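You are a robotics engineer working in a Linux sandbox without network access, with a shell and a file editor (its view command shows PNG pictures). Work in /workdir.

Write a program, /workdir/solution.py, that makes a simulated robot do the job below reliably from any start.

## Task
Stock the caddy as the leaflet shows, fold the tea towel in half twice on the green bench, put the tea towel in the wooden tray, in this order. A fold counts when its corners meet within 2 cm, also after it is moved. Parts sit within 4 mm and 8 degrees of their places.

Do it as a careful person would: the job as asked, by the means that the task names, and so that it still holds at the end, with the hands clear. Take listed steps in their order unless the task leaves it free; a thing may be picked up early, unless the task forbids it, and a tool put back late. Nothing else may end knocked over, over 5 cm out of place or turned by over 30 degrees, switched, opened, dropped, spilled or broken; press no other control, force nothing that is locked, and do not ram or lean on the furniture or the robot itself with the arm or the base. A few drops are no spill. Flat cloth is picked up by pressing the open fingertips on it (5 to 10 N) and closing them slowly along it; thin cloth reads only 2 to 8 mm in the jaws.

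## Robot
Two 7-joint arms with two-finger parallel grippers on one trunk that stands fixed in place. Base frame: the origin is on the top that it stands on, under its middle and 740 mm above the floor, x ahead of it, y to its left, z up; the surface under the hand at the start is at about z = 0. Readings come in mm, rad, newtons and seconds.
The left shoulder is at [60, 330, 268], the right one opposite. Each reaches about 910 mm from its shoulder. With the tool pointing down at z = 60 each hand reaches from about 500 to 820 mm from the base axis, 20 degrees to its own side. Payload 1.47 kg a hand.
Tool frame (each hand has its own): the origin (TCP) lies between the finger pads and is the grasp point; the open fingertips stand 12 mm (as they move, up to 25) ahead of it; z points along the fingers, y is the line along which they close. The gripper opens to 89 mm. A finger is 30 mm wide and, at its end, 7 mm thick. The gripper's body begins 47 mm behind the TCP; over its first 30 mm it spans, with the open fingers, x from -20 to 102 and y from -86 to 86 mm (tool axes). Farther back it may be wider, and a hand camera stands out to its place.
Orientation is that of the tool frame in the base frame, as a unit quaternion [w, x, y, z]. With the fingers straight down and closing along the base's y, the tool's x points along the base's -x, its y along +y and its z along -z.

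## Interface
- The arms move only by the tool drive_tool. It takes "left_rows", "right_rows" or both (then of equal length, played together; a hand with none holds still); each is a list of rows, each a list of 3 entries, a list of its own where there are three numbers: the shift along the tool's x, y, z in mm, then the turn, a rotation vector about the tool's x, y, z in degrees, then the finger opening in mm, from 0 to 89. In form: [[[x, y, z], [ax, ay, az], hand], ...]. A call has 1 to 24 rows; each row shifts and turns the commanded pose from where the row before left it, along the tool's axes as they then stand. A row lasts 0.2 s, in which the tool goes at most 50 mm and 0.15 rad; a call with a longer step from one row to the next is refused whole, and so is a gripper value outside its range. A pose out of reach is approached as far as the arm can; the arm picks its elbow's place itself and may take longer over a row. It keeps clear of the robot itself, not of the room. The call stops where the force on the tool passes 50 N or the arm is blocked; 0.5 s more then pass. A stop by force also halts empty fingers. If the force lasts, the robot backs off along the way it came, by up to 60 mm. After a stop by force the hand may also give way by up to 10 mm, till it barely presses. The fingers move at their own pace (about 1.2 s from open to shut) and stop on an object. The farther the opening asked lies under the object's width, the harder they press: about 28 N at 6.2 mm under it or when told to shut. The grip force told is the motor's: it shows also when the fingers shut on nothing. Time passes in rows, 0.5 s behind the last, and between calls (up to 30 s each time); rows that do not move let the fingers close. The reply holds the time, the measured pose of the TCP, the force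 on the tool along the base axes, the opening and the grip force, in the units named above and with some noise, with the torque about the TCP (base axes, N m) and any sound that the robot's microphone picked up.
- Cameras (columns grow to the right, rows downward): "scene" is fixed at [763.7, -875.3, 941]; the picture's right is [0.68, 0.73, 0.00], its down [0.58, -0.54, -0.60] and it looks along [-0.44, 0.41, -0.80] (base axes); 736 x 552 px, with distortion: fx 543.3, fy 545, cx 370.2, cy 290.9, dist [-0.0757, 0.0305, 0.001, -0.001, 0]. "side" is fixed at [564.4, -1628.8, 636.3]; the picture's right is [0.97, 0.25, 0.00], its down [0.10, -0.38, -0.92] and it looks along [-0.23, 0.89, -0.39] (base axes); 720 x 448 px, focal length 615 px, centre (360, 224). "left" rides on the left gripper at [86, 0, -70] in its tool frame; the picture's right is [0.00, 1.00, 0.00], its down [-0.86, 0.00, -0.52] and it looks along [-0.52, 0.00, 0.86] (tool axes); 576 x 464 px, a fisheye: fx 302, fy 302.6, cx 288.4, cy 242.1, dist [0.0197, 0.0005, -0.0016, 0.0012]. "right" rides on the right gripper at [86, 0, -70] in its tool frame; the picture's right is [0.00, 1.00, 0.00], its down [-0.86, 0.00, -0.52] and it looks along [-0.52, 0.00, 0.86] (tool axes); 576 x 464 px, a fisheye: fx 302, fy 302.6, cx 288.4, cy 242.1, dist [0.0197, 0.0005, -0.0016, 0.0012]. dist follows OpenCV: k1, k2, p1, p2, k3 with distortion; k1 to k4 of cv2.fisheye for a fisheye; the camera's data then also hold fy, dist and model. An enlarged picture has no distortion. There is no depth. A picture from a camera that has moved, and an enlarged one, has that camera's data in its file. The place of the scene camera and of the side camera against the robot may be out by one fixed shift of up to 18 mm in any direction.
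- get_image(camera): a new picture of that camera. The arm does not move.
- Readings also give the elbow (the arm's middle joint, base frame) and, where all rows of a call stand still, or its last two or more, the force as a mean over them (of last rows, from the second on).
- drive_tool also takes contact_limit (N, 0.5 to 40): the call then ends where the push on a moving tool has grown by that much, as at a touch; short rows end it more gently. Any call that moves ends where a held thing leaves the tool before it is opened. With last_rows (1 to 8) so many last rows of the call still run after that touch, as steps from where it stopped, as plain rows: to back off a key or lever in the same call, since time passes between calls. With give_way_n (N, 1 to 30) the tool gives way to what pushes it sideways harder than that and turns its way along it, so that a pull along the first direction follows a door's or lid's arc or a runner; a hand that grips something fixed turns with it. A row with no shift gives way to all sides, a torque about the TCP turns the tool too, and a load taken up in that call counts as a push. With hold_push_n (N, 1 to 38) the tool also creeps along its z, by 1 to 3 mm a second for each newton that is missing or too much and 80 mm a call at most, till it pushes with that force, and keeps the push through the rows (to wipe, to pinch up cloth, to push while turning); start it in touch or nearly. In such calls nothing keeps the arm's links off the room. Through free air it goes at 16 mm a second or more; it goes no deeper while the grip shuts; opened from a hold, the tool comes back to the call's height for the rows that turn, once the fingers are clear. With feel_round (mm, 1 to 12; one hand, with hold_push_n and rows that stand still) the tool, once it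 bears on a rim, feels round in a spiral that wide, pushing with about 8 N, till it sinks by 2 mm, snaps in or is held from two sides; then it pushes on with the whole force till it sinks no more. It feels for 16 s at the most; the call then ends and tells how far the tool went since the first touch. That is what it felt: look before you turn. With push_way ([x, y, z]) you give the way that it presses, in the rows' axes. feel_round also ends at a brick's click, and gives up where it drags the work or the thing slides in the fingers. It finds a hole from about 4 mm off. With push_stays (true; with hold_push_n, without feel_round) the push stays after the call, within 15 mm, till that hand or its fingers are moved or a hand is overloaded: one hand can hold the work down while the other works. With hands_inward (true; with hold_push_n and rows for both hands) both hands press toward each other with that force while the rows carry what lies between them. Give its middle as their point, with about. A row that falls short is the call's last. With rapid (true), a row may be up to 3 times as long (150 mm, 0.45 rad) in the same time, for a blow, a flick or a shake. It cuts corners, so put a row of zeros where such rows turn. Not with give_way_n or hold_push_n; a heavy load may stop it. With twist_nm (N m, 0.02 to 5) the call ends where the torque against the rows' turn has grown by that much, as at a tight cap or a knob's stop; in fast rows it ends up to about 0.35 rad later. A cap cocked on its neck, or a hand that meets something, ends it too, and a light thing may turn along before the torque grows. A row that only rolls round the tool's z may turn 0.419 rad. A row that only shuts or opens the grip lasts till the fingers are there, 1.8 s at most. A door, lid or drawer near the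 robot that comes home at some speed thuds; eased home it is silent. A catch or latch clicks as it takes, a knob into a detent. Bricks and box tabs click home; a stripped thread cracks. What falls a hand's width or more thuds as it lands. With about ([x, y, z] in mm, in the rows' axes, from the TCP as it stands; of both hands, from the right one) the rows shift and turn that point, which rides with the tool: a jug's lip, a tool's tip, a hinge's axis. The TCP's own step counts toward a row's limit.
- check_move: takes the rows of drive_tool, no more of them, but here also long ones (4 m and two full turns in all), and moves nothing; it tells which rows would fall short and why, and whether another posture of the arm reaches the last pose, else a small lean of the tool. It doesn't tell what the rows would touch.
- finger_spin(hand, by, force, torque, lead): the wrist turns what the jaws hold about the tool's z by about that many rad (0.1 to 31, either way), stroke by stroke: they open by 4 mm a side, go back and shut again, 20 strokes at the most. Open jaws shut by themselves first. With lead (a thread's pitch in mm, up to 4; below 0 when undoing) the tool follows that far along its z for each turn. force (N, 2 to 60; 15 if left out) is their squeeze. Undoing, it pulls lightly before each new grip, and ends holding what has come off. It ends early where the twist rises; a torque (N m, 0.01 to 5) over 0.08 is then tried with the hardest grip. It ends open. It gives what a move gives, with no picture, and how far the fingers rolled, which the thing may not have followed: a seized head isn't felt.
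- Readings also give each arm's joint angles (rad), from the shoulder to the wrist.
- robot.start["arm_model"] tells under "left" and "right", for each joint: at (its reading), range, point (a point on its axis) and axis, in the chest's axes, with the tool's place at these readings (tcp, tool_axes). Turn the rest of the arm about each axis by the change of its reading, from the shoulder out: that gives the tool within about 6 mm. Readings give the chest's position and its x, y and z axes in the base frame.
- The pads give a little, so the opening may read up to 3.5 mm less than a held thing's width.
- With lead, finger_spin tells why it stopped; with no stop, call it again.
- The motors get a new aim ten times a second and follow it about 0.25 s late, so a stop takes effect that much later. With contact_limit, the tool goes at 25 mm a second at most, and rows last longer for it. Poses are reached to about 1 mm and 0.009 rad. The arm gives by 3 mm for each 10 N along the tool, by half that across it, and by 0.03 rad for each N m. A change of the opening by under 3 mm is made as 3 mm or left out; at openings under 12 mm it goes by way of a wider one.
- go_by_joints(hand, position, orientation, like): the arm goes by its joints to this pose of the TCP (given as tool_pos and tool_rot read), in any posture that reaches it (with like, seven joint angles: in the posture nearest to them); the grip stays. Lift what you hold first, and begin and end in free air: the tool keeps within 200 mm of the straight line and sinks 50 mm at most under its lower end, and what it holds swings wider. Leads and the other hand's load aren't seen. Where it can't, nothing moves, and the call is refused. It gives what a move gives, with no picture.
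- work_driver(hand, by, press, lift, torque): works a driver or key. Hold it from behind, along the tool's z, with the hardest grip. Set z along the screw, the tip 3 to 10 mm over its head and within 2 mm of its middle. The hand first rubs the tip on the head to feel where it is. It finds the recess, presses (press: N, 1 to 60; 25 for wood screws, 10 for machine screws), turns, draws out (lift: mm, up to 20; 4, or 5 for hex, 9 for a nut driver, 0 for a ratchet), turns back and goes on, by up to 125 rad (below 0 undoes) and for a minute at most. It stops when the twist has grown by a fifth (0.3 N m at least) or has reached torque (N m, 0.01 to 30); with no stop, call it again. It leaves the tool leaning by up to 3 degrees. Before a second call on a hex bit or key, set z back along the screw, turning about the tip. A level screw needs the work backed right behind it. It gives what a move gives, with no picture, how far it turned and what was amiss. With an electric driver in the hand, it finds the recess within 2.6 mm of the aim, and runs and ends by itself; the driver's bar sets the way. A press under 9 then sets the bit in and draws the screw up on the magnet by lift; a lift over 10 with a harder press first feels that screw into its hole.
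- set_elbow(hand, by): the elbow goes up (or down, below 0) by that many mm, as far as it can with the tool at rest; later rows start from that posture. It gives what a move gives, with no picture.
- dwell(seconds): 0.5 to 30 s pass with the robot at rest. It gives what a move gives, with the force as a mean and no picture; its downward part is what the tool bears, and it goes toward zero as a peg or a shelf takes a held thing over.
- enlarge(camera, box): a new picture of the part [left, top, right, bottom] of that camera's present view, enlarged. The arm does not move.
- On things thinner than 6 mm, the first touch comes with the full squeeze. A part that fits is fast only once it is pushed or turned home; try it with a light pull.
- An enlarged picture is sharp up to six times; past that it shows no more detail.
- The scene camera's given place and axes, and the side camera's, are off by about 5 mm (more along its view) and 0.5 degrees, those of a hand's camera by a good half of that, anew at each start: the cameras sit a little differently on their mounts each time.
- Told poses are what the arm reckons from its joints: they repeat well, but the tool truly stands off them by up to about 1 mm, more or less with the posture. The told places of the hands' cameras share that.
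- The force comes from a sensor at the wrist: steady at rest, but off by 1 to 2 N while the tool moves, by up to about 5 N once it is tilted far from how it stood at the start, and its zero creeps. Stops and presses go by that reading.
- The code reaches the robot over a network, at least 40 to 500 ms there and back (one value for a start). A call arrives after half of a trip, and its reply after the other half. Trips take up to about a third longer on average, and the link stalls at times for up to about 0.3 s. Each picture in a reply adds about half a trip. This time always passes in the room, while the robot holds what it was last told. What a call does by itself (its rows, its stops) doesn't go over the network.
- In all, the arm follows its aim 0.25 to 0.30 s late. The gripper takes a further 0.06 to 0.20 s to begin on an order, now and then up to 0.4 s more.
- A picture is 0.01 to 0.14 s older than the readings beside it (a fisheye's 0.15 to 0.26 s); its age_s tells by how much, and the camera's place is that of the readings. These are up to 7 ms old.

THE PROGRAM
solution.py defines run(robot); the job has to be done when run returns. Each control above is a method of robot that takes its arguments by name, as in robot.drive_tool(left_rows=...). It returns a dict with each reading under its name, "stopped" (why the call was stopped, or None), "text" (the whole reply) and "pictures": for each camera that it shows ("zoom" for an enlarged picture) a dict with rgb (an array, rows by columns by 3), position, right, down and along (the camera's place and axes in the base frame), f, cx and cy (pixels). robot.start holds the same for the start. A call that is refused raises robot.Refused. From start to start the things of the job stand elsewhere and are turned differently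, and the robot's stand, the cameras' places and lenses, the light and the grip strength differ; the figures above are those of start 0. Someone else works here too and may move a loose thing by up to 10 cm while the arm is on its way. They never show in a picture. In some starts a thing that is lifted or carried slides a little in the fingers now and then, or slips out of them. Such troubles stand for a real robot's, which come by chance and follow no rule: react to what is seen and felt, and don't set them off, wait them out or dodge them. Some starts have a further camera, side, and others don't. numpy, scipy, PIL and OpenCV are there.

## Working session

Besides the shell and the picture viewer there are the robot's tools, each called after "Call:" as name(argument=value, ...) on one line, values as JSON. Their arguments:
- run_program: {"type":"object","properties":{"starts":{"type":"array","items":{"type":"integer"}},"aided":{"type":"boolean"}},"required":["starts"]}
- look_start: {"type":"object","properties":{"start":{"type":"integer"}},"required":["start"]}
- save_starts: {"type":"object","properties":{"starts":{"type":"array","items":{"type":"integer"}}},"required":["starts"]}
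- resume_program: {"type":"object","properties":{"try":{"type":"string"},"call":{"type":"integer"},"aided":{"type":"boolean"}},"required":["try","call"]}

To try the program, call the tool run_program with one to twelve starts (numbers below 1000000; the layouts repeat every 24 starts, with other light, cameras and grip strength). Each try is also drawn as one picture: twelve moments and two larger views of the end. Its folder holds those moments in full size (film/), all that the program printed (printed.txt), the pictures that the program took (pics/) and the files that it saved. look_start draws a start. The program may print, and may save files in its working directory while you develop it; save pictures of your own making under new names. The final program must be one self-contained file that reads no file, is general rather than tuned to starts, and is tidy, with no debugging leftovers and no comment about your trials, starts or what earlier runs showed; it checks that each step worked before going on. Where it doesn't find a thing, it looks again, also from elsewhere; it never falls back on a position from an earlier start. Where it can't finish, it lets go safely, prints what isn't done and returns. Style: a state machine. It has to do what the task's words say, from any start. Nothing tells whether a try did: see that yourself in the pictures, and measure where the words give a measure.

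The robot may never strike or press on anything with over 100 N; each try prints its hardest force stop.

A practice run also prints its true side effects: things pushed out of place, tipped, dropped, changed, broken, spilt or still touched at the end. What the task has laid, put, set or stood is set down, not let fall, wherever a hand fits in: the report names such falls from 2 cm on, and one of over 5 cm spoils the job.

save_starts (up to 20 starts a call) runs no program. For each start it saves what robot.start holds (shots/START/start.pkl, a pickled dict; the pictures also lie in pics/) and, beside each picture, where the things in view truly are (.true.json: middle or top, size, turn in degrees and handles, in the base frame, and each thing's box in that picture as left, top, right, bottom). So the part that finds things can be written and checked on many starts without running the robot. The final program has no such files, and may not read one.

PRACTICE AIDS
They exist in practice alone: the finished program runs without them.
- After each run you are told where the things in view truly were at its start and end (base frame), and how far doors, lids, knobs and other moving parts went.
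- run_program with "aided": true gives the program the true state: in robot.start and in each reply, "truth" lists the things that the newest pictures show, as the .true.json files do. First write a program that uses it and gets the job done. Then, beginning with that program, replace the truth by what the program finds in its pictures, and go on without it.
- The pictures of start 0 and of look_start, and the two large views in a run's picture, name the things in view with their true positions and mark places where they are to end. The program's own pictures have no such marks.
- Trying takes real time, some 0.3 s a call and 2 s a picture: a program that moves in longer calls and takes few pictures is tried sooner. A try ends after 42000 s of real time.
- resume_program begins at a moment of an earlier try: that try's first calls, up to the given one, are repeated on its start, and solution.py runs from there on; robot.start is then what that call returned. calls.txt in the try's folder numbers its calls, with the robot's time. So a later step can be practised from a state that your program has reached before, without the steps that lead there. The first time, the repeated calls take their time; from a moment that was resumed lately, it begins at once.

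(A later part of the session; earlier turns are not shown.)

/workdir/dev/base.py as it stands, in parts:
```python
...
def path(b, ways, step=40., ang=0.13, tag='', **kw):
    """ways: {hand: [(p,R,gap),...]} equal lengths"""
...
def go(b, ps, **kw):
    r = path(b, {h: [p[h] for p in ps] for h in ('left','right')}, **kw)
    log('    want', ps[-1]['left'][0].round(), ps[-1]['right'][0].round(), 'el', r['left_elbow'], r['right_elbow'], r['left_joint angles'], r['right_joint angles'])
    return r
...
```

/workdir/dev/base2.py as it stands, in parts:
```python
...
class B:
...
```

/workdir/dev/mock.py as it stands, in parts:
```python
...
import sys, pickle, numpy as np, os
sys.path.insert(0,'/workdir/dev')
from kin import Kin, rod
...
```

View /tmp/m.png

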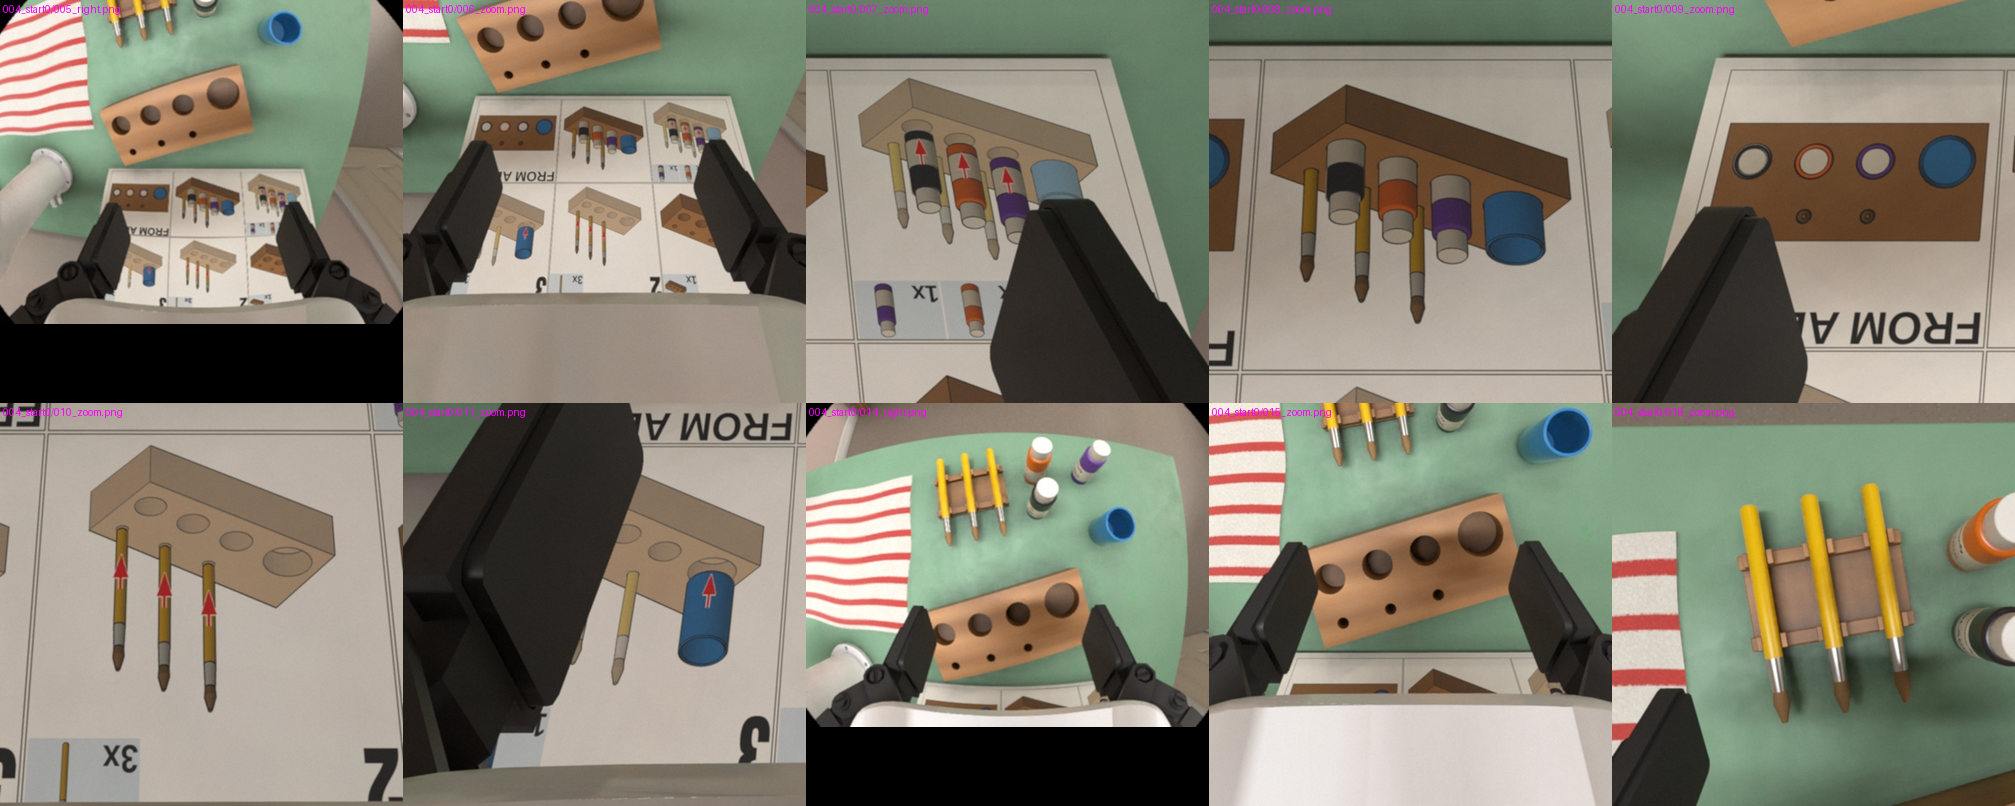

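View /tmp/m2.png

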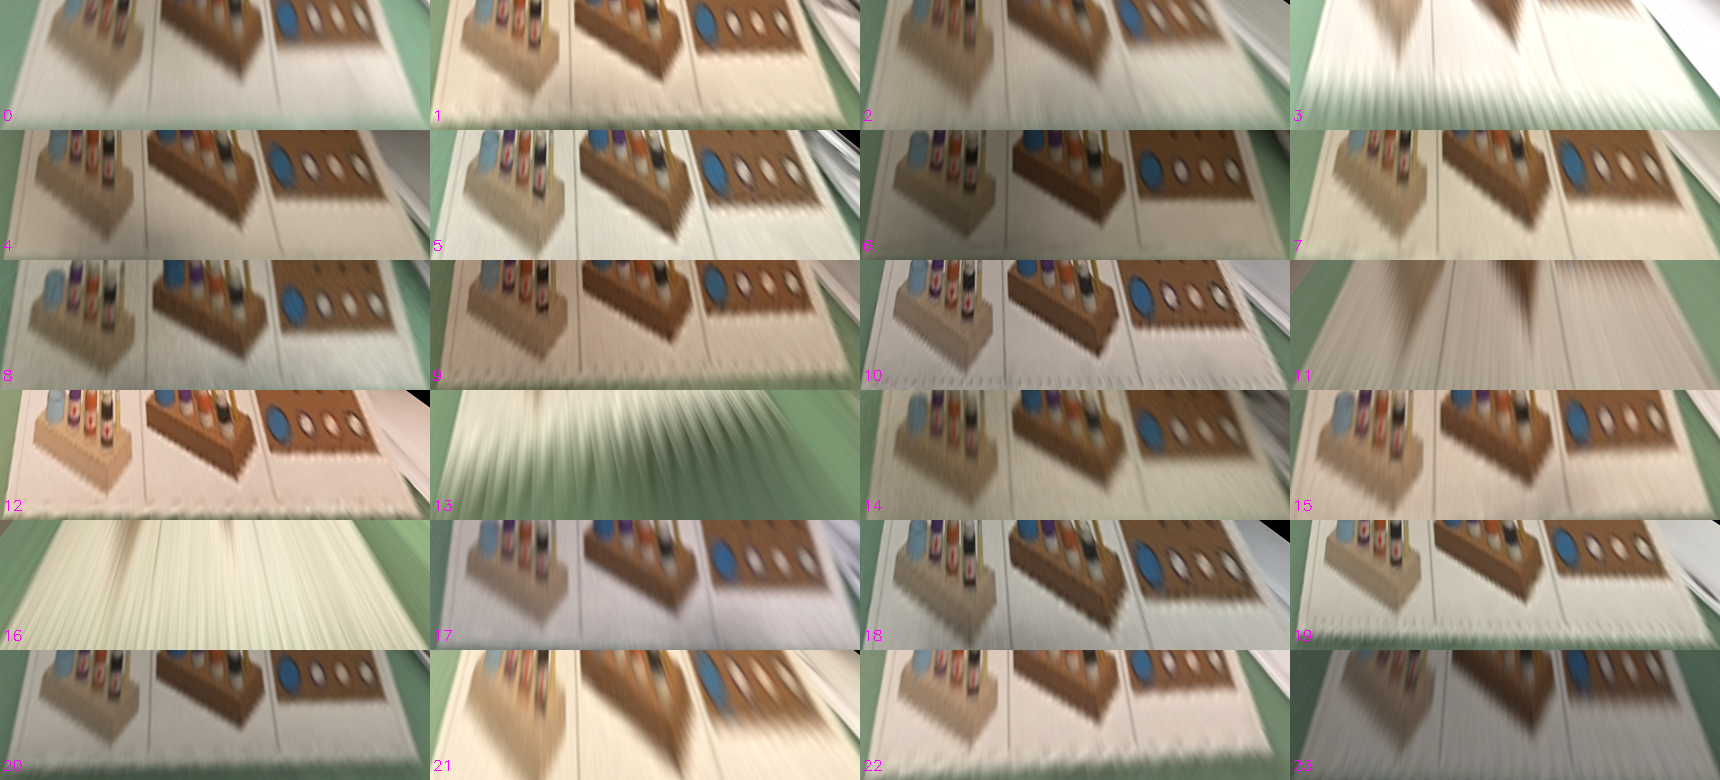

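```bash
mkdir -p /workdir/src && cd /workdir/src && cat > p0_head.py <<'EOF'
"""Stocks the paint caddy, folds the tea towel in half twice and lays it in the wooden tray.

Lengths are in mm and angles in degrees, in the base frame, unless said otherwise.
"""
import itertools
from dataclasses import dataclass

import cv2
import numpy as np
from scipy import ndimage
from scipy.optimize import least_squares
from scipy.spatial.transform import Rotation

HANDS = ("left", "right")
UP = np.array([0.0, 0.0, 1.0])


class Trouble(Exception):
    """A step did not work out; the message says what was seen or felt."""


EOF
cat > p1_geom.py <<'EOF'
# ------------------------------------------------------------------------------------ geometry

def vec(*values):
    return np.array(values, float)


def unit(vector):
    return vector / np.linalg.norm(vector, axis=-1, keepdims=True)


def length(vector):
    return float(np.linalg.norm(vector))


def heading(angle):
    """The level unit vector at this angle from the base's x."""
    return vec(np.cos(np.radians(angle)), np.sin(np.radians(angle)), 0)


def angle_of(vector):
    return float(np.degrees(np.arctan2(vector[1], vector[0])))


def angle_between(a, b):
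    return float(np.degrees(np.arctan2(length(np.cross(a, b)), np.dot(a, b))))


def wrapped(angle):
    return (angle + 180) % 360 - 180


def rotation(vector):
    """The matrix of a rotation vector (rad)."""
    return cv2.Rodrigues(np.asarray(vector, float))[0]


def turn_of(matrix):
    """The rotation vector (rad) of a matrix."""
    return Rotation.from_matrix(matrix).as_rotvec()


def swing(start, end):
    """The least rotation vector (rad) that takes one direction into another."""
    normal = np.cross(start, end)
    return normal / max(length(normal), 1e-12) * np.radians(angle_between(start, end))


def across(axis):
    """Two unit vectors square to the axis and to each other."""
    first = unit(np.cross(axis, np.eye(3)[np.argmin(np.abs(axis))]))
    return first, np.cross(axis, first)


def hanging(camera_side, lean=0.0, toward=0.0):
    """Tool axes, fingers down, with the camera on one side and the wrist leaning to a heading."""
    side = heading(camera_side)
    upright = np.column_stack([side, np.cross(-UP, side), -UP])
    return rotation(np.radians(lean) * np.cross(UP, heading(toward))) @ upright


def fingertip(opening):
    """How far the fingertips stand ahead of the TCP; they swing on links as they close."""
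    return float(np.sqrt(55.0 ** 2 - (opening / 2 - 8.2) ** 2) - 30)


@dataclass(frozen=True)
class Pose:
    p: np.ndarray
    R: np.ndarray

    def outer(self, points):
        """Takes points from this frame into the base frame."""
        return np.asarray(points) @ self.R.T + self.p

    def inner(self, points):
        """Takes points from the base frame into this frame."""
        return (np.asarray(points) - self.p) @ self.R

    def moved(self, shift):
        return Pose(self.p + shift, self.R)

    def raised(self, height):
        return self.moved(height * UP)

    def backed(self, distance):
        return self.moved(-distance * self.R[:, 2])


def fingertips_at(point, axes, opening):
    """The tool pose that has the middle between the fingertips at this point."""
    return Pose(np.asarray(point, float), axes).backed(fingertip(opening))


def split_axes(axes):
    """Tool axes as a lean (rotation vector) and the camera's side before leaning."""
    lean = swing(-UP, axes[:, 2])
    return lean, angle_of(rotation(-lean) @ axes[:, 0])


def blend(start, end, shares, long_way=False):
    """Poses between two poses: lean and roll change evenly, the roll by the short or long way."""
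    (lean0, side0), (lean1, side1) = split_axes(start.R), split_axes(end.R)
    roll = wrapped(side1 - side0)
    if long_way:
        roll -= 360 * np.sign(roll)
    return [Pose(start.p + s * (end.p - start.p), rotation(lean0 + s * (lean1 - lean0)) @ hanging(side0 + s * roll))
            for s in shares]


def rows_needed(start, end, step, turn=0.12):
    """How many rows the way between two poses takes, at a step (mm) and a turn (rad) a row."""
    (lean0, side0), (lean1, side1) = split_axes(start.R), split_axes(end.R)
    angle = np.hypot(length(lean1 - lean0), np.radians(wrapped(side1 - side0)))
    return max(1, int(np.ceil(max(length(end.p - start.p) / step, angle / turn))))


def stepped(poses, step=40.0):
    """The poses, one a row, that lead through the given ones; the first is left out."""
    rows = []
    for start, end in zip(poses, poses[1:]):
        count = rows_needed(start, end, step)
        rows += blend(start, end, np.arange(1, count + 1) / count)
    return rows


EOF
cat > p2_things.py <<'EOF'
# -------------------------------------------------------------------------------------- things

@dataclass(frozen=True)
class Kind:
    """A round part, as bands (from, to, radius, colour) from the end that goes into the caddy."""
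    name: str
    bands: tuple

    @property
    def radius(self):
        return self.bands[0][2]

    @property
    def height(self):
        return self.bands[-1][1]

    @property
    def colour(self):
        return self.bands[0][3]


def bottle(colour):
    return Kind(f"{colour} bottle", ((0, 20, 16.5, colour), (20, 55, 16.5, "white"),
                                     (55, 80, 16.5, colour), (80, 100, 12.0, "white")))


BRUSH = Kind("brush", ((0, 106, 6.0, "yellow"), (106, 130, 5.5, None), (130, 150, 4.0, "wood")))
BEAKER = Kind("beaker", ((0, 70, 25.0, "blue"),))
BOTTLES = {colour: bottle(colour) for colour in ("purple", "orange", "black")}


@dataclass(frozen=True)
class Part:
    kind: Kind
    foot: np.ndarray
    axis: np.ndarray

    def at(self, distance):
        return self.foot + np.multiply.outer(distance, self.axis)

    @property
    def middle(self):
        return self.at(self.kind.height / 2)

    @property
    def lean(self):
        return angle_between(self.axis, UP)

    def relative_to(self, pose):
        return Part(self.kind, pose.inner(self.foot), self.axis @ pose.R)

    def carried_by(self, pose):
        return Part(self.kind, pose.outer(self.foot), pose.R @ self.axis)

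    def skin(self):
        """Points spread over the part's surface."""
        first, second = across(self.axis)
        rings = []
        for start, end, radius, _ in self.kind.bands:
            angles = np.linspace(0, 2 * np.pi, max(6, int(radius)), endpoint=False)
            ring = radius * (np.outer(np.cos(angles), first) + np.outer(np.sin(angles), second))
            rings += [self.at(s) + ring for s in np.linspace(start, end, int((end - start) / 10) + 2)]
        return np.vstack(rings + [self.at(self.kind.height)])


def grid(first, second):
    return np.stack(np.meshgrid(first, second, indexing="ij"), -1).reshape(-1, 2)


def level_pose(x, y, angle):
    return Pose(vec(x, y, 0), rotation(np.radians(angle) * UP))


# The caddy's frame has x along it, away from the beaker's hole. Holes are (x, y, radius).
CADDY_SIZE = (240.0, 112.0)
CADDY_TOP = 45.0
HOLE_DEPTH = 30.0
BEAKER_HOLE = (-85.0, -18.0, 25.5)
BOTTLE_HOLES = tuple((x, -18.0, 17.1) for x in (-20.0, 36.0, 92.0))
BRUSH_HOLES = tuple((x, 34.0, 6.5) for x in (-20.0, 36.0, 92.0))
HOLES = (BEAKER_HOLE,) + BOTTLE_HOLES + BRUSH_HOLES

# The leaflet's frame lies in the middle of its lower edge, with x along it and y to the back.
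LEAFLET_WIDTH = 420.0
LEAFLET_SLOPE = vec(0, 193, 265)


def mouth_of(caddy, hole):
    return caddy.outer(vec(hole[0], hole[1], CADDY_TOP))


def seated(kind, caddy, hole):
    return Part(kind, mouth_of(caddy, hole) - HOLE_DEPTH * UP, UP)


def caddy_skin(caddy):
    top = grid(np.linspace(-0.5, 0.5, 21), np.linspace(-0.5, 0.5, 10)) * CADDY_SIZE
    return caddy.outer(np.column_stack([top, np.full(len(top), CADDY_TOP)]))


def leaflet_skin(leaflet):
    board = grid(np.linspace(-0.5, 0.5, 22), np.linspace(0, 1, 17))
    return leaflet.outer(np.outer(board[:, 0], (LEAFLET_WIDTH, 0, 0)) + np.outer(board[:, 1], LEAFLET_SLOPE))


EOF
cat > p3_plan.py <<'EOF'
# ------------------------------------------------------------------------------------ planning

ELBOW_BACK_LIMIT = -110.0       # the walls behind the bench and to its left
ELBOW_LEFT_LIMIT = 400.0


class Kinematics:
    """One arm's joints, to foresee the postures that it takes along a way."""

    def __init__(self, start, hand):
        model, chest = start["arm_model"][hand], vec(*start["chest position"])
        self.rest, self.range = np.array(model["at"]), np.array(model["range"])
        self.points, self.axes = np.array(model["point"]) + chest, unit(np.array(model["axis"]))
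        self.tool = Pose(np.array(model["tcp"]) + chest, np.array(model["tool_axes"]).T)

    def forward(self, joints):
        """The tool's pose, and a point and the axis of each joint."""
        turned, shifted, points, axes = np.eye(3), np.zeros(3), [], []
        for point, axis, angle in zip(self.points, self.axes, joints - self.rest):
            points.append(turned @ point + shifted)
            axes.append(turned @ axis)
            turned = turned @ rotation(axis * angle)
            shifted = points[-1] - turned @ point
        return Pose(turned @ self.tool.p + shifted, turned @ self.tool.R), np.array(points), np.array(axes)

    def solve(self, pose, joints, tries=25):
        """The joints nearest to the given ones that reach the pose and their points, or None."""
        for _ in range(tries):
            tool, points, axes = self.forward(joints)
            error = np.r_[(pose.p - tool.p) / 300, cv2.Rodrigues(pose.R @ tool.R.T)[0].ravel()]
            if np.abs(error).max() < 3e-3:
                return joints, points
            jacobian = np.vstack([np.cross(axes, tool.p - points).T / 300, axes.T])
            error *= min(1.0, 0.2 / length(error))
            change = jacobian.T @ np.linalg.solve(jacobian @ jacobian.T + 1e-3 * np.eye(6), error)
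            joints = np.clip(joints + change, *self.range.T)
        return None

    def follow(self, poses, joints, obstacles):
        """The joints after these poses; None if one is out of reach or the arm meets something."""
        for pose in poses:
            solution = self.solve(pose, joints)
            if solution is None:
                return None
            joints, points = solution
            slack = np.minimum(joints - self.range[:, 0], self.range[:, 1] - joints).min()
            if (slack < 0.06 or length(points[5] - points[0]) > 635
                    or points[2:4, 0].min() < ELBOW_BACK_LIMIT or points[2:4, 1].max() > ELBOW_LEFT_LIMIT
                    or points[3:, 2].min() < 100
                    or min(distance_to_line(obstacles, *points[[i, i + 1]]) for i in (3, 4, 5)) < 65):
                return None
        return joints


def distance_to_line(points, start, end):
    way = end - start
    shares = np.clip((points - start) @ way / max(way @ way, 1e-9), 0, 1)
    return np.sqrt(((points - start - shares[:, None] * way) ** 2).sum(1).min(initial=1e9))


def hand_boxes(opening):
    """Boxes round one half of the hand: least and greatest x, y and z in the tool frame."""
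    tip, pad = fingertip(opening), opening / 2
    return np.array([
        [(-15, pad, tip - 10), (15, pad + 7, tip)],             # fingertip
        [(-15, pad, tip - 38), (15, pad + 14, tip - 10)],       # finger
        [(-17, pad, tip - 56), (17, pad + 28, tip - 38)],       # finger joint
        [(-17, 0, -77), (17, 52 + 0.4 * opening, tip - 56)],    # links
        [(-22, 0, -100), (32, 52, -47)],                        # body
        [(-33, 0, -160), (41, 52, -100)],
        [(-54, 0, -130), (-31, 24, -86)],                       # plug
        [(30, 0, -135), (108, 14, -68)],                        # camera
        [(-45, 0, -290), (45, 45, -160)]], float)               # wrist


def clearance(poses, opening, obstacles, load=None):
    """The least distance of the obstacles from the hand, and from its load, at these poses."""
    boxes = hand_boxes(opening)
    middles, halves = boxes.mean(1), (boxes[:, 1] - boxes[:, 0]) / 2
    least = 100.0
    for pose in poses:
        points = pose.inner(obstacles)
        if load is not None:
            least = min(least, distance_to_line(points, load.foot, load.at(load.kind.height)) - load.kind.radius)
        points[:, 1] = np.abs(points[:, 1])
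        points = points[points[:, 1] < 140]
        beyond = np.maximum(np.abs(points[:, None] - middles) - halves, 0)
        least = min(least, np.sqrt((beyond ** 2).sum(2).min(initial=1e9)))
        upward = np.abs(pose.R[2]) * (1, -1, 1)
        lowest = pose.p[2] + middles @ (pose.R[2, 0], upward[1], pose.R[2, 2]) - halves @ np.abs(upward)
        least = min(least, lowest[2:].min())
    return least


def route(kinematics, joints, start, end, opening, obstacles, load=None):
    """A free way between two poses, straight or over the top, as (poses, joints); or None."""
    wanted = min(25.0, 0.8 * clearance([start, end], opening, obstacles, load))
    top = max(start.p[2], end.p[2])
    for rise, long_way in itertools.product((None, 0, 40, 80, 120, 170), (False, True)):
        ends = [start, end] if rise is None else [pose.raised(top + rise - pose.p[2]) for pose in (start, end)]
        poses = stepped([start, *blend(*ends, np.linspace(0, 1, 4), long_way), end])
        if clearance(poses, opening, obstacles, load) >= wanted:
            reached = kinematics.follow(poses, joints, obstacles)
            if reached is not None:
                return poses, reached
    return None


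def jaw_opening(kind):
    """The opening with which the fingers pass down on both sides of a part."""
    return 2 * kind.radius + 14


def grasps(part):
    """Tool poses that grip the part, each with a small charge for being less handy."""
    kind = part.kind
    if part.lean < 30:
        grip = part.at(kind.bands[-2][1] + 6 if kind in BOTTLES.values() else kind.height - 8)
        upright = rotation(swing(UP, part.axis))
        return [(Pose(grip, upright @ hanging(side)), abs(side) / 90) for side in range(-180, 180, 15)]
    # A lying part is taken aslant, so that the hand comes from above also when the part stands.
    closing = unit(np.cross(part.axis, UP))
    upward = np.cross(closing, part.axis)
    depth = min(13.0, part.at(0.5 * kind.height)[2] - 2.0)
    corner = part.at(min(71.0, 0.9 * kind.height)) - depth * upward
    options = []
    for slant in (45, 40, 35, 50, 55):
        z = -np.sin(np.radians(slant)) * part.axis - np.cos(np.radians(slant)) * upward
        x = -np.cos(np.radians(slant)) * part.axis + np.sin(np.radians(slant)) * upward
        pose = fingertips_at(corner + 15 * x, np.column_stack([x, np.cross(z, x), z]), 2 * kind.radius)
        options.append((pose, abs(slant - 45) / 5))
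    return options


def holding(load, foot, side):
    """The tool pose that stands its load upright on this point, with the camera to one side."""
    axes = rotation(swing(load.axis, UP))
    axes = rotation(np.radians(side - angle_of(axes @ vec(1, 0, -1))) * UP) @ axes
    return Pose(foot - axes @ load.foot, axes)


def insertions(load, foot, obstacles):
    """Tool poses that seat the load on this point, the freest first, each with its clearance."""
    options = []
    for side in range(-180, 180, 15):
        pose = holding(load, foot, side)
        way = [pose, pose.raised(30), pose.raised(70), pose.backed(40)]
        options.append((pose, clearance(way, 2 * load.kind.radius + 8, obstacles), abs(side) / 90))
    options.sort(key=lambda option: option[2] - min(option[1], 25))
    return [(pose, room) for pose, room, _ in options if room > 2]


EOF
cd /workdir && cat > dev/lay.py <<'EOF'
import json, pickle, numpy as np
def things(k):
    out=[]
    for cam in ('scene','right','side'):
        try: T=json.load(open(f'/workdir/shots/{k}/pics/000_{cam}.true.json'))
        except FileNotFoundError: continue
        for t in (T['things'] if isinstance(T,dict) else T):
            if not any(t['name']==o['name'] and t.get('centre')==o.get('centre') for o in out): out.append(t)
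    return out
def start(k): return pickle.load(open(f'/workdir/shots/{k}/start.pkl','rb'))
def src(*names):
    return ''.join(open(f'/workdir/src/{n}.py').read() for n in names)
EOF
cat > dev/truth.py <<'EOF'
def from_truth(T):
    W = dict(parts=[])
    for t in (T['things'] if isinstance(T, dict) else T):
        n = t['name']
        if n == 'paint caddy': W['caddy'] = level_pose(*t['centre'][:2], t['yaw'])
        elif n == 'leaflet': W['leaflet'] = level_pose(*(vec(*t['centre'])+96.5*heading(t['yaw']-90))[:2], t['yaw'])
        elif 'bottle' in n or 'beaker' in n or n == 'stubby brush':
            kind = BRUSH if 'brush' in n else BEAKER if 'beaker' in n else BOTTLES[n.split()[0]]
            a = heading(t['yaw']+90) if t['tilt'] > 60 else UP
            W['parts'].append(Part(kind, vec(*t['centre'])-a*kind.height/2, a))
    return W
EOF
cat > tmp/t.py <<'EOF'
import sys,time; sys.path.insert(0,'/workdir/dev')
from lay import *
exec(src('p0_head','p1_geom','p2_things','p3_plan')); exec(open('/workdir/dev/truth.py').read())
for k in range(24):
    W=from_truth(things(k)); st=start(k); K=Kinematics(st,'right'); caddy=W['caddy']; parts=W['parts']
    fixed=[caddy_skin(caddy),leaflet_skin(W['leaflet'])]
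    home=Pose(vec(330,-660,260),hanging(0,15,180)); q=np.array(st['right_joint angles'])
    s0=K.forward(q)[0]; r=route(K,q,s0,home,89,np.vstack(fixed+[p.skin() for p in parts])); qh=r[1]
    out=[]; t0=time.time(); free=list(BRUSH_HOLES); placed=[]
    for kind in [BRUSH]*3+[BEAKER]+list(BOTTLES.values()):
        holes=free if kind is BRUSH else [BEAKER_HOLE] if kind is BEAKER else [BOTTLE_HOLES[list(BOTTLES.values()).index(kind)]]
        opts=[]
        for part in [p for p in parts if p.kind is kind][:1 if kind is not BRUSH else 3]:
            obs=np.vstack(fixed+[p.skin() for p in parts+placed if p is not part])
            far=np.vstack(fixed+[p.skin() for p in parts+placed if p is not part and not(p.kind is BRUSH and p.lean>60)])
            for hole in holes[:1]:
                cache=None
                for g,ch in grasps(part):
                    c=clearance([g,g.raised(30),g.raised(70)],jaw_opening(kind),far); load=part.relative_to(g)
                    if c<2: continue
                    if kind is BRUSH or cache is None: cache=insertions(load,seated(kind,caddy,hole).foot,obs)
                    for put,room in cache[:8]: opts.append((min(c,room,25)-ch,c,room,g,put,part,hole,load,obs,ch))
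        opts.sort(key=lambda o:-o[0]); ok=None
        for n,o in enumerate(opts):
            _,c,room,g,put,part,hole,load,obs,ch=o
            r=route(K,qh,home,g.raised(70),jaw_opening(kind),obs)
            if not r: continue
            q=K.follow(stepped([g.raised(70),g,g.raised(110)]),r[1],obs)
            if q is None: continue
            r=route(K,q,g.raised(110),put.raised(100),2*kind.radius,obs,load)
            if not r: continue
            q=K.follow(stepped([put.raised(100),put,put.backed(40),put.backed(40).raised(100)]),r[1],obs)
            if q is None: continue
            ok=o; break
        if ok is None: out.append('FAIL'); o=opts[0]
        else: out.append('%2d/%2d a%2d s%4d n%d'%(c,room,90-angle_between(load.axis,vec(0,0,-1)) if kind is BRUSH else 0,angle_of(put.R@vec(1,0,-1)),n))
        parts=[p for p in parts if p is not o[5]]; placed.append(seated(kind,caddy,o[6]))
        if kind is BRUSH: free.remove(o[6])
    print(k,' | '.join(out),'%.0fs'%(time.time()-t0),flush=True)
EOF
python3 tmp/t.py
```

```text
Traceback (most recent call last):
  File "/workdir/tmp/t.py", line 35, in <module>
    if ok is None: out.append('FAIL'); o=opts[0]
                                         ~~~~^^^
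IndexError: list index out of range
```

```bash
cd /workdir && cat > tmp/t2.py <<'EOF'
import sys,time; sys.path.insert(0,'/workdir/dev')
from lay import *
exec(src('p0_head','p1_geom','p2_things','p3_plan')); exec(open('/workdir/dev/truth.py').read())
W=from_truth(things(0)); caddy=W['caddy']; parts=W['parts']; print([(p.kind.name,p.foot.round(),p.axis.round(2)) for p in parts])
part=[p for p in parts if p.kind is BRUSH][0]
for g,ch in grasps(part):
    load=part.relative_to(g); put=holding(load,seated(BRUSH,caddy,BRUSH_HOLES[0]).foot,0)
    print(g.p.round(),g.R[:,2].round(2),load.foot.round(),[round(clearance([g],26,o)) for o in (caddy_skin(caddy),leaflet_skin(W['leaflet']))],put.p.round(),put.R[:,2].round(2),put.R[:,0].round(2),[round(clearance([put],20,o)) for o in (caddy_skin(caddy),leaflet_skin(W['leaflet']))])
EOF
python3 tmp/t2.py
```

```text
[('beaker', array([ 331., -815.,    0.]), array([0., 0., 1.])), ('purple bottle', array([ 430., -783.,    0.]), array([0., 0., 1.])), ('orange bottle', array([ 425., -700.,    0.]), array([0., 0., 1.])), ('black bottle', array([ 365., -703.,    0.]), array([0., 0., 1.])), ('brush', array([ 466., -627.,   22.]), array([-0.99, -0.16,  0.  ])), ('brush', array([ 459., -585.,   22.]), array([-0.99, -0.16,  0.  ])), ('brush', array([ 452., -544.,   22.]), array([-0.99, -0.16,  0.  ]))]
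[ 389. -639.   37.] [ 0.7   0.11 -0.71] [44. -0. 66.] [35, 35] [ 171. -684.   93.] [-0.71  0.   -0.71] [ 0.71 -0.   -0.71] [20, 65]
[ 391. -639.   38.] [ 0.63  0.1  -0.77] [48.  0. 61.] [37, 37] [ 172. -684.   91.] [-0.77  0.   -0.64] [ 0.64  0.   -0.77] [18, 52]
[ 394. -639.   38.] [ 0.57  0.09 -0.82] [51.  0. 55.] [39, 39] [ 172. -684.   88.] [-0.82  0.   -0.57] [ 0.57 -0.   -0.82] [17, 39]
[ 387. -640.   37.] [ 0.76  0.12 -0.64] [41.  0. 71.] [31, 32] [ 170. -684.   95.] [-0.64  0.   -0.77] [ 0.77 -0.   -0.64] [22, 78]
[ 384. -640.   36.] [ 0.81  0.13 -0.57] [36.  0. 76.] [18, 29] [ 169. -684.   98.] [-0.57  0.   -0.82] [ 0.82 -0.   -0.57] [24, 92]
```

```bash
cd /workdir && python3 - <<'EOF'
s=open('src/p3_plan.py').read()
s=s.replace('''    axes = rotation(swing(load.axis, UP))
    axes = rotation(np.radians(side - angle_of(axes @ vec(1, 0, -1))) * UP) @ axes
''','''    axes = rotation(swing(hanging(side) @ load.axis, UP)) @ hanging(side)
''')
open('src/p3_plan.py','w').write(s)
EOF
python3 tmp/t.py
```

```text
Traceback (most recent call last):
  File "/workdir/tmp/t.py", line 35, in <module>
    if ok is None: out.append('FAIL'); o=opts[0]
                                         ~~~~^^^
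IndexError: list index out of range
```

```bash
cd /workdir && cat >> tmp/t2.py <<'EOF'
for part,hole in ((parts[0],BEAKER_HOLE),(parts[1],BOTTLE_HOLES[0])):
    obs=np.vstack([caddy_skin(caddy)]+[p.skin() for p in parts if p is not part])
    print([round(clearance([g],jaw_opening(part.kind),obs)) for g,_ in grasps(part)])
    g=grasps(part)[12][0]; load=part.relative_to(g); print(g.p,g.R,load); put=holding(load,seated(part.kind,caddy,hole).foot,0); print(put, clearance([put],2*part.kind.radius+8,obs))
EOF
python3 tmp/t2.py | tail -22
```

```text
[('beaker', array([ 331., -815.,    0.]), array([0., 0., 1.])), ('purple bottle', array([ 430., -783.,    0.]), array([0., 0., 1.])), ('orange bottle', array([ 425., -700.,    0.]), array([0., 0., 1.])), ('black bottle', array([ 365., -703.,    0.]), array([0., 0., 1.])), ('brush', array([ 466., -627.,   22.]), array([-0.99, -0.16,  0.  ])), ('brush', array([ 459., -585.,   22.]), array([-0.99, -0.16,  0.  ])), ('brush', array([ 452., -544.,   22.]), array([-0.99, -0.16,  0.  ]))]
[ 389. -639.   37.] [ 0.7   0.11 -0.71] [44. -0. 66.] [35, 35] [ 171. -684.   93.] [-0.71  0.   -0.71] [ 0.71  0.   -0.71] [20, 65]
[ 391. -639.   38.] [ 0.63  0.1  -0.77] [48.  0. 61.] [37, 37] [ 172. -684.   91.] [-0.77  0.   -0.64] [ 0.64  0.   -0.77] [18, 52]
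[ 394. -639.   38.] [ 0.57  0.09 -0.82] [51.  0. 55.] [39, 39] [ 172. -684.   88.] [-0.82  0.   -0.57] [ 0.57  0.   -0.82] [17, 39]
[ 387. -640.   37.] [ 0.76  0.12 -0.64] [41.  0. 71.] [31, 32] [ 170. -684.   95.] [-0.64  0.   -0.77] [ 0.77  0.   -0.64] [22, 78]
[ 384. -640.   36.] [ 0.81  0.13 -0.57] [36.  0. 76.] [18, 29] [ 169. -684.   98.] [-0.57  0.   -0.82] [ 0.82  0.   -0.57] [24, 92]
[26, 38, 38, 40, 38, 29, 14, 15, 13, 22, 26, 28, 26, 30, 30, 37, 30, 29, 14, 15, 13, 22, 26, 28]
[ 331. -815.   62.] [[ 1.  0.  0.]
 [ 0. -1.  0.]
 [ 0.  0. -1.]] Part(kind=Kind(name='beaker', bands=((0, 70, 25.0, 'blue'),)), foot=array([ 0.,  0., 62.]), axis=array([ 0.,  0., -1.]))
Pose(p=array([ 223.73188577, -731.74577175,   77.        ]), R=array([[ 1.,  0.,  0.],
       [ 0., -1.,  0.],
       [ 0.,  0., -1.]])) 11.084776343415719
[19, 18, 19, 28, 28, 38, 39, 42, 40, 34, 22, 17, 19, 18, 19, 28, 28, 38, 39, 42, 40, 34, 22, 17]
[ 430. -783.   86.] [[ 1.  0.  0.]
 [ 0. -1.  0.]
 [ 0.  0. -1.]] Part(kind=Kind(name='purple bottle', bands=((0, 20, 16.5, 'purple'), (20, 55, 16.5, 'white'), (55, 80, 16.5, 'purple'), (80, 100, 12.0, 'white'))), foot=array([ 0.,  0., 86.]), axis=array([ 0.,  0., -1.]))
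Pose(p=array([ 205.81545764, -669.26376151,  101.        ]), R=array([[ 1.,  0.,  0.],
       [ 0., -1.,  0.],
       [ 0.,  0., -1.]])) 32.39300418788608
```

```bash
cd /workdir && sed -i "s/        opts.sort(key=lambda o:-o\[0\]); ok=None/        opts.sort(key=lambda o:-o[0]); ok=None\n        if not opts: print('no opts',k,kind.name,out,c); break/" tmp/t.py && timeout 550 python3 tmp/t.py
```

```text
no opts 0 brush ['23/24 a54 s  14 n0', '22/19 a44 s  59 n1'] 0.0
0 23/24 a54 s  14 n0 | 22/19 a44 s  59 n1 1s
1 29/24 a55 s -90 n0 | 29/24 a55 s  59 n0 | 32/21 a50 s  14 n8 | 22/11 a 0 s   0 n0 | 61/ 8 a 0 s -45 n0 | 100/ 2 a 0 s  45 n0 | 37/ 7 a 0 s  45 n0 4s
2 28/24 a55 s -90 n0 | 22/23 a55 s  29 n0 | 25/18 a39 s  29 n0 | 32/11 a 0 s   0 n0 | 52/ 8 a 0 s -45 n0 | 100/ 2 a 0 s -45 n0 | 36/ 9 a 0 s  45 n0 2s
no opts 3 brush ['12/16 a34 s -29 n0', ' 5/16 a34 s  59 n0'] 0.0
3 12/16 a34 s -29 n0 |  5/16 a34 s  59 n0 0s
4 29/24 a54 s -14 n0 | 18/19 a44 s   0 n0 | 16/17 a35 s  14 n0 | 13/11 a 0 s  75 n0 | 69/ 8 a 0 s -59 n0 | 49/ 3 a 0 s  29 n0 | 89/ 7 a 0 s  29 n0 1s
no opts 5 brush ['29/24 a54 s   0 n0', '29/23 a54 s  30 n3'] 0.0
5 29/24 a54 s   0 n0 | 29/23 a54 s  30 n3 1s
6 29/24 a54 s  45 n1 | 29/24 a54 s  59 n1 | 29/23 a54 s  45 n4 | 30/11 a 0 s  75 n0 | 100/ 5 a 0 s -45 n0 | 38/ 2 a 0 s  29 n0 | 100/ 6 a 0 s  45 n0 3s
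7 29/24 a55 s -90 n0 | 23/24 a55 s  29 n1 | 17/19 a44 s  14 n0 | 17/11 a 0 s   0 n0 | 32/ 8 a 0 s -45 n0 | 35/ 2 a 0 s  45 n0 | 61/ 7 a 0 s  45 n0 2s
8 25/24 a55 s -90 n0 | 24/23 a55 s  29 n2 | 27/19 a44 s  14 n4 | 18/11 a 0 s -90 n0 | 87/ 8 a 0 s -45 n0 | 100/ 2 a 0 s -45 n0 | 64/ 9 a 0 s  45 n0 3s
9 29/23 a54 s   0 n1 | 18/18 a40 s 119 n3 |  2/16 a35 s  29 n0 | 29/11 a 0 s  75 n0 | 73/ 5 a 0 s -45 n0 | 100/ 2 a 0 s  29 n0 | 34/ 5 a 0 s  45 n0 2s
10 29/24 a54 s   0 n0 | 29/23 a54 s  30 n1 | 17/19 a45 s  14 n0 | 12/11 a 0 s   0 n0 |  8/ 7 a 0 s -45 n0 | 51/ 2 a 0 s  45 n0 | 93/ 6 a 0 s  45 n0 2s
no opts 11 brush ['22/20 a44 s  29 n0', '17/20 a44 s  14 n1'] 0.0
11 22/20 a44 s  29 n0 | 17/20 a44 s  14 n1 1s
12 18/20 a44 s  14 n0 | 18/16 a35 s  30 n0 | 24/17 a35 s  30 n0 | 29/11 a 0 s -75 n0 | 90/ 6 a 0 s -45 n0 | 100/ 2 a 0 s -29 n0 | 33/ 5 a 0 s  45 n0 1s
no opts 13 brush ['28/22 a50 s 119 n0', '29/21 a50 s  14 n0'] 0.0
13 28/22 a50 s 119 n0 | 29/21 a50 s  14 n0 1s
14 29/24 a54 s  30 n0 | 25/21 a49 s  45 n4 | 27/22 a49 s  75 n0 | 28/11 a 0 s  59 n0 | 25/ 7 a 0 s -59 n0 | 100/ 2 a 0 s  29 n0 | 78/ 7 a 0 s  29 n0 3s
no opts 15 brush ['29/24 a54 s -75 n0', '17/16 a35 s  29 n1'] 0.0
15 29/24 a54 s -75 n0 | 17/16 a35 s  29 n1 1s
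no opts 16 brush ['27/18 a39 s-119 n0', '21/16 a35 s  14 n2'] 0.0
16 27/18 a39 s-119 n0 | 21/16 a35 s  14 n2 1s
17 29/22 a49 s -90 n0 | 34/20 a44 s  14 n7 | 18/18 a39 s  29 n0 | 30/11 a 0 s -75 n0 | 41/ 5 a 0 s -29 n0 | 100/ 2 a 0 s -29 n0 | 33/ 5 a 0 s  45 n1 2s
no opts 18 brush ['34/19 a44 s  59 n20', '18/12 a34 s  14 n4'] 0.0
18 34/19 a44 s  59 n20 | 18/12 a34 s  14 n4 7s
19 22/22 a49 s -90 n0 | 23/19 a45 s  14 n3 | 21/18 a39 s   0 n2 | 30/11 a 0 s  75 n0 | 21/ 7 a 0 s -45 n0 | 100/ 2 a 0 s -45 n0 | 13/ 8 a 0 s  45 n0 3s
no opts 20 brush ['27/24 a55 s -75 n0', '29/23 a55 s  45 n2'] 0.0
20 27/24 a55 s -75 n0 | 29/23 a55 s  45 n2 1s
no opts 21 brush ['29/24 a54 s  59 n0', '17/20 a44 s  14 n2'] 0.0
21 29/24 a54 s  59 n0 | 17/20 a44 s  14 n2 1s
22 17/20 a44 s   0 n0 | 24/18 a39 s   0 n4 | 23/18 a39 s   0 n2 | 33/11 a 0 s  75 n0 | 28/ 7 a 0 s -45 n0 |  7/ 2 a 0 s -45 n0 | 100/ 8 a 0 s  45 n0 3s
23 27/24 a54 s  59 n0 | 29/24 a54 s  75 n0 | 29/23 a54 s  90 n1 | 21/11 a 0 s -75 n0 | 59/ 5 a 0 s -29 n0 | 28/ 3 a 0 s -29 n0 | 100/ 6 a 0 s  59 n0 2s
```

```bash
cd /workdir && python3 - <<'EOF'
s=open('src/p3_plan.py').read()
a=s.index('def grasps(part):'); b=s.index('def holding(')
s=s[:a]+'''def grasps(part):
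    """Tool poses that grip the part, each with a small charge for being less handy."""
    kind = part.kind
    if part.lean < 30:
        upright = rotation(swing(UP, part.axis))
        return [(fingertips_at(part.at(kind.grip), upright @ hanging(side), jaw_opening(kind)), abs(side) / 90)
                for side in range(-180, 180, 15)]
    # A lying part is taken aslant, so that the hand comes from above also when the part stands.
    options = []
    along = part.at(min(71.0, 0.9 * kind.height))
    for slant, roll in itertools.product((45, 40, 35, 30, 50), (0, -12, 12, -24, 24)):
        closing = rotation(np.radians(roll) * part.axis) @ unit(np.cross(part.axis, UP))
        upward = np.cross(closing, part.axis)
        z = -np.sin(np.radians(slant)) * part.axis - np.cos(np.radians(slant)) * upward
        x = -np.cos(np.radians(slant)) * part.axis + np.sin(np.radians(slant)) * upward
        depth = min(13.0, along[2] - 2.0) - (kind.radius + 14) * abs(closing[2]) * 0.6
        axes = np.column_stack([x, np.cross(z, x), z])
        pose = fingertips_at(along - depth * upward + 15 * x, axes, 2 * kind.radius)
        options.append((pose, abs(slant - 45) / 5 + abs(roll) / 3))
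    return options


'''+s[b:]
s=s.replace('''    return 2 * kind.radius + 14''','''    return kind.width + 16''').replace('clearance(way, 2 * load.kind.radius + 8, obstacles)','clearance(way, load.kind.width + 8, obstacles)')
open('src/p3_plan.py','w').write(s)
s=open('src/p2_things.py').read()
s=s.replace('''    bands: tuple

''','''    bands: tuple
    grip: float         # where the fingertips reach down to when it stands
    width: float        # what the fingers close on there

''').replace('(80, 100, 12.0, "white")))','(80, 100, 12.0, "white")), 83, 24)').replace('(130, 150, 4.0, "wood")))','(130, 150, 4.0, "wood")), 92, 12)').replace('((0, 70, 25.0, "blue"),))','((0, 70, 25.0, "blue"),), 40, 50)')
open('src/p2_things.py','w').write(s)
EOF
sed -i "s/'%2d\/%2d a%2d s%4d n%d'%(c,room,/'%2d\/%2d r%2d a%2d s%4d n%d'%(c,room,abs(np.degrees(np.arcsin(g.R[2,1]))),/" tmp/t.py; timeout 550 python3 tmp/t.py | sed 's/r 0 a 0//g'
```

```text
0 32/22 r 0 a49 s -75 n0 | 22/19 r 0 a44 s  59 n1 | FAIL | 25/ 8  s -75 n0 | 31/20  s  14 n0 | 31/14  s  14 n0 | 92/14  s  14 n0 4s
1 32/22 r 0 a50 s -90 n0 | 32/21 r 0 a50 s  14 n0 | 32/21 r 0 a50 s  14 n1 | 22/ 8  s   0 n0 | 72/20  s   0 n0 | 100/13  s   0 n0 | 47/13  s   0 n0 5s
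2 32/22 r 0 a50 s -90 n0 | 32/21 r 0 a50 s  59 n1 | 25/18 r 0 a39 s  29 n0 | 31/ 8  s   0 n0 | 64/20  s   0 n0 | 100/14  s   0 n0 | 46/14  s   0 n0 6s
3 20/18 r12 a39 s -90 n0 | 18/13 r 0 a29 s  59 n4 | 16/15 r12 a29 s  29 n2 | 12/ 8  s  75 n0 | 100/20  s   0 n0 | 29/13  s   0 n0 | 97/13  s   0 n0 5s
4 32/22 r 0 a49 s -14 n0 | 18/19 r 0 a44 s   0 n0 | 16/17 r 0 a35 s  14 n0 | 12/ 8  s  75 n0 | 78/20  s -14 n0 | 49/14  s -14 n0 | 96/14  s -14 n0 4s
5 32/22 r 0 a49 s -90 n0 | 32/21 r 0 a49 s  14 n3 | 15/18 r24 a39 s  30 n10 | 62/ 8  s   0 n0 | 51/20  s   0 n0 | 26/13  s   0 n0 | 100/13  s   0 n0 6s
6 32/22 r 0 a49 s -14 n1 | 32/21 r 0 a49 s  59 n2 | 34/19 r 0 a44 s   0 n10 | 27/ 8  s  75 n0 | 100/20  s   0 n0 | 38/13  s -14 n0 | 100/13  s -14 n0 9s
7 32/22 r 0 a49 s -90 n0 | 32/21 r 0 a49 s  90 n5 | 25/21 r12 a50 s  29 n2 | 16/ 8  s   0 n0 | 48/20  s   0 n0 | 38/13  s   0 n0 | 69/13  s   0 n0 6s
8 23/22 r 0 a49 s -90 n0 | 32/21 r 0 a49 s  29 n6 | 23/21 r 0 a49 s  14 n2 | 17/ 8  s   0 n0 | 94/20  s   0 n0 | 100/13  s   0 n0 | 72/13  s   0 n0 7s
9 32/22 r 0 a49 s 105 n0 | 25/22 r11 a50 s  59 n0 | 16/16 r11 a35 s  29 n3 | 27/ 8  s  75 n0 | 80/20  s   0 n0 | 100/13  s -14 n0 | 47/13  s -14 n0 5s
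10 32/22 r 0 a50 s -90 n0 | 32/21 r 0 a50 s  14 n0 | 16/19 r 0 a45 s  14 n8 | 10/ 8  s   0 n0 | 24/20  s   0 n0 | 52/13  s   0 n0 | 99/13  s   0 n0 5s
11 22/20 r 0 a44 s  29 n0 | 20/18 r 0 a39 s  59 n3 | 20/15 r12 a29 s  29 n8 | 22/ 8  s   0 n0 | 34/20  s   0 n0 | 100/13  s   0 n0 | 57/13  s   0 n0 5s
12 18/20 r 0 a44 s  14 n0 | 18/16 r 0 a35 s  30 n0 | 24/17 r 0 a35 s  30 n0 | 27/ 8  s -75 n0 | 100/20  s   0 n0 | 100/13  s  14 n0 | 41/13  s  14 n0 5s
13 28/22 r 0 a50 s 119 n0 | 29/21 r 0 a50 s  14 n0 | 16/18 r24 a39 s   0 n0 |  7/ 8  s   0 n0 | 73/20  s   0 n0 | 23/13  s   0 n0 | 50/13  s   0 n0 5s
14 32/22 r 0 a49 s-105 n2 | 25/21 r 0 a49 s  45 n4 | 27/22 r 0 a49 s  75 n0 | 26/ 8  s  59 n0 | 35/20  s -14 n0 | 100/14  s -14 n0 | 86/14  s -14 n0 7s
15 32/22 r 0 a49 s -75 n0 | 22/19 r12 a44 s  45 n2 | 11/15 r12 a29 s  44 n15 | 36/ 8  s -75 n0 | 75/20  s  14 n0 | 40/14  s  14 n0 | 84/14  s  14 n0 4s
16 27/18 r 0 a39 s-119 n0 | 18/19 r12 a44 s  14 n2 | 18/15 r12 a29 s  29 n0 | 27/ 8  s   0 n0 | 42/20  s   0 n0 | 86/13  s   0 n0 | 53/13  s   0 n0 4s
17 29/22 r 0 a49 s -90 n0 | 34/20 r 0 a44 s  14 n7 | 17/18 r 0 a39 s  14 n0 | 27/ 8  s -75 n0 | 55/20  s   0 n0 | 100/13  s  14 n0 | 44/13  s  14 n0 5s
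18 34/19 r 0 a44 s  59 n12 | 24/19 r12 a44 s  30 n2 | 16/15 r12 a29 s  14 n1 | 31/ 8  s  75 n0 | 26/20  s   0 n0 | 100/13  s -14 n0 | 52/13  s -14 n0 8s
19 22/22 r 0 a49 s -90 n0 | 23/19 r 0 a45 s  14 n3 | 21/18 r 0 a39 s   0 n2 | 28/ 8  s  75 n0 | 36/20  s   0 n0 | 100/13  s   0 n0 | 18/13  s   0 n0 7s
20 26/22 r 0 a50 s -75 n0 | 32/21 r 0 a50 s  29 n2 |  8/15 r24 a29 s  14 n32 |  9/ 8  s -75 n0 | 98/20  s  14 n0 | 59/14  s  14 n0 | 59/14  s  14 n0 8s
21 32/22 r 0 a49 s -75 n0 | 19/18 r 0 a39 s  14 n3 | 16/18 r24 a39 s  14 n0 | 13/ 8  s -75 n0 | 41/20  s  14 n0 | 37/13  s  14 n0 | 79/13  s  14 n0 4s
22 17/20 r 0 a44 s   0 n0 | 24/18 r 0 a39 s   0 n4 | 23/18 r 0 a39 s   0 n2 | 30/ 8  s  75 n0 | 38/20  s   0 n0 | 13/13  s   0 n0 | 100/13  s   0 n0 7s
23 32/22 r 0 a49 s -75 n0 | 25/21 r 0 a49 s  45 n4 | 32/21 r 0 a49 s  59 n2 | 20/ 8  s -75 n0 | 70/20  s  14 n0 | 29/14  s  14 n0 | 100/14  s  14 n0 6s
```

```bash
cd /workdir && cat > tmp/t2.py <<'EOF'
import sys,time; sys.path.insert(0,'/workdir/dev')
from lay import *
exec(src('p0_head','p1_geom','p2_things','p3_plan')); exec(open('/workdir/dev/truth.py').read())
for k in (0,20,15,13):
    W=from_truth(things(k)); caddy=W['caddy']; parts=W['parts']; B=sorted([p for p in parts if p.kind is BRUSH],key=lambda p:p.foot[1]); part=B[0]
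    others=np.vstack([caddy_skin(caddy)]+[p.skin() for p in parts if p.kind is not BRUSH]); pl=np.vstack([seated(BRUSH,caddy,h).skin() for h in BRUSH_HOLES[:2]])
    print(k, part.middle.round(), [p.foot.round()[:2].tolist() for p in parts if p.kind is not BRUSH])
    print(' '.join('%d/%d:%d,%d,%d'%(np.degrees(np.arcsin(-g.R[:,2]@part.axis))+.5,np.degrees(np.arcsin(g.R[2,1])),*[clearance([g,g.raised(30),g.raised(70)],28,o) for o in (others,B[1].skin(),pl)]) for g,_ in grasps(part)))
EOF
python3 tmp/t2.py
```

```text
0 [ 392. -639.   22.] [[331.0, -815.0], [430.0, -783.0], [425.0, -700.0], [365.0, -703.0]]
45/0:0,7,29 45/-12:0,8,28 45/12:0,2,28 45/-24:0,14,20 45/24:0,0,20 40/0:0,8,37 40/-12:0,9,30 40/12:0,3,30 40/-24:0,14,23 40/24:0,0,23 35/0:0,8,39 35/-12:0,9,32 35/12:0,5,32 35/-24:0,14,25 35/24:3,1,25 30/0:0,8,41 30/-12:0,9,34 30/12:0,7,34 30/-24:0,14,26 30/24:5,3,26 50/0:0,6,5 50/-12:0,8,8 50/12:0,2,5 50/-24:0,14,16 50/24:0,0,7
20 [ 428. -615.   22.] [[368.0, -773.0], [396.0, -847.0], [405.0, -677.0], [314.0, -700.0]]
45/0:0,8,34 45/-12:0,8,28 45/11:0,3,28 45/-24:0,14,20 45/24:8,0,20 40/0:0,8,37 40/-11:0,8,30 40/12:0,3,30 40/-24:0,14,23 40/24:8,0,23 35/0:0,8,39 35/-12:0,9,32 35/12:0,5,32 35/-24:0,14,25 35/24:7,0,25 30/0:0,8,41 30/-12:0,9,34 30/12:0,7,34 30/-24:0,14,26 30/24:8,3,26 50/0:0,6,32 50/-12:0,8,25 50/12:0,1,25 50/-24:0,14,14 50/24:9,0,18
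15 [ 392. -627.   22.] [[465.0, -712.0], [351.0, -866.0], [395.0, -726.0], [326.0, -681.0]]
45/0:0,8,34 45/-12:0,8,28 45/12:0,3,28 45/-24:0,14,20 45/24:1,0,20 40/0:0,8,37 40/-12:0,8,30 40/12:0,3,30 40/-24:0,14,23 40/24:9,0,23 35/0:0,8,39 35/-12:0,9,32 35/12:3,5,32 35/-24:0,14,25 35/24:16,0,25 30/0:3,8,41 30/-12:0,9,34 30/12:11,7,34 30/-24:0,14,26 30/24:23,3,26 50/0:0,6,18 50/-12:0,8,12 50/12:0,1,24 50/-24:0,14,12 50/24:0,0,18
13 [ 422. -604.   22.] [[336.0, -772.0], [461.0, -800.0], [388.0, -683.0], [334.0, -698.0]]
45/0:0,7,26 45/-11:0,8,19 45/11:3,2,28 45/-24:0,14,15 45/24:14,0,20 40/0:0,8,37 40/-11:0,8,30 40/11:5,3,30 40/-23:0,14,23 40/24:16,0,23 35/0:0,8,39 35/-11:0,9,32 35/11:7,5,32 35/-24:0,14,25 35/23:18,1,25 30/0:0,8,41 30/-12:0,9,34 30/11:9,7,34 30/-24:0,14,26 30/24:21,3,26 50/0:0,6,2 50/-12:0,8,1 50/12:3,1,13 50/-24:0,13,0 50/24:12,0,18
```

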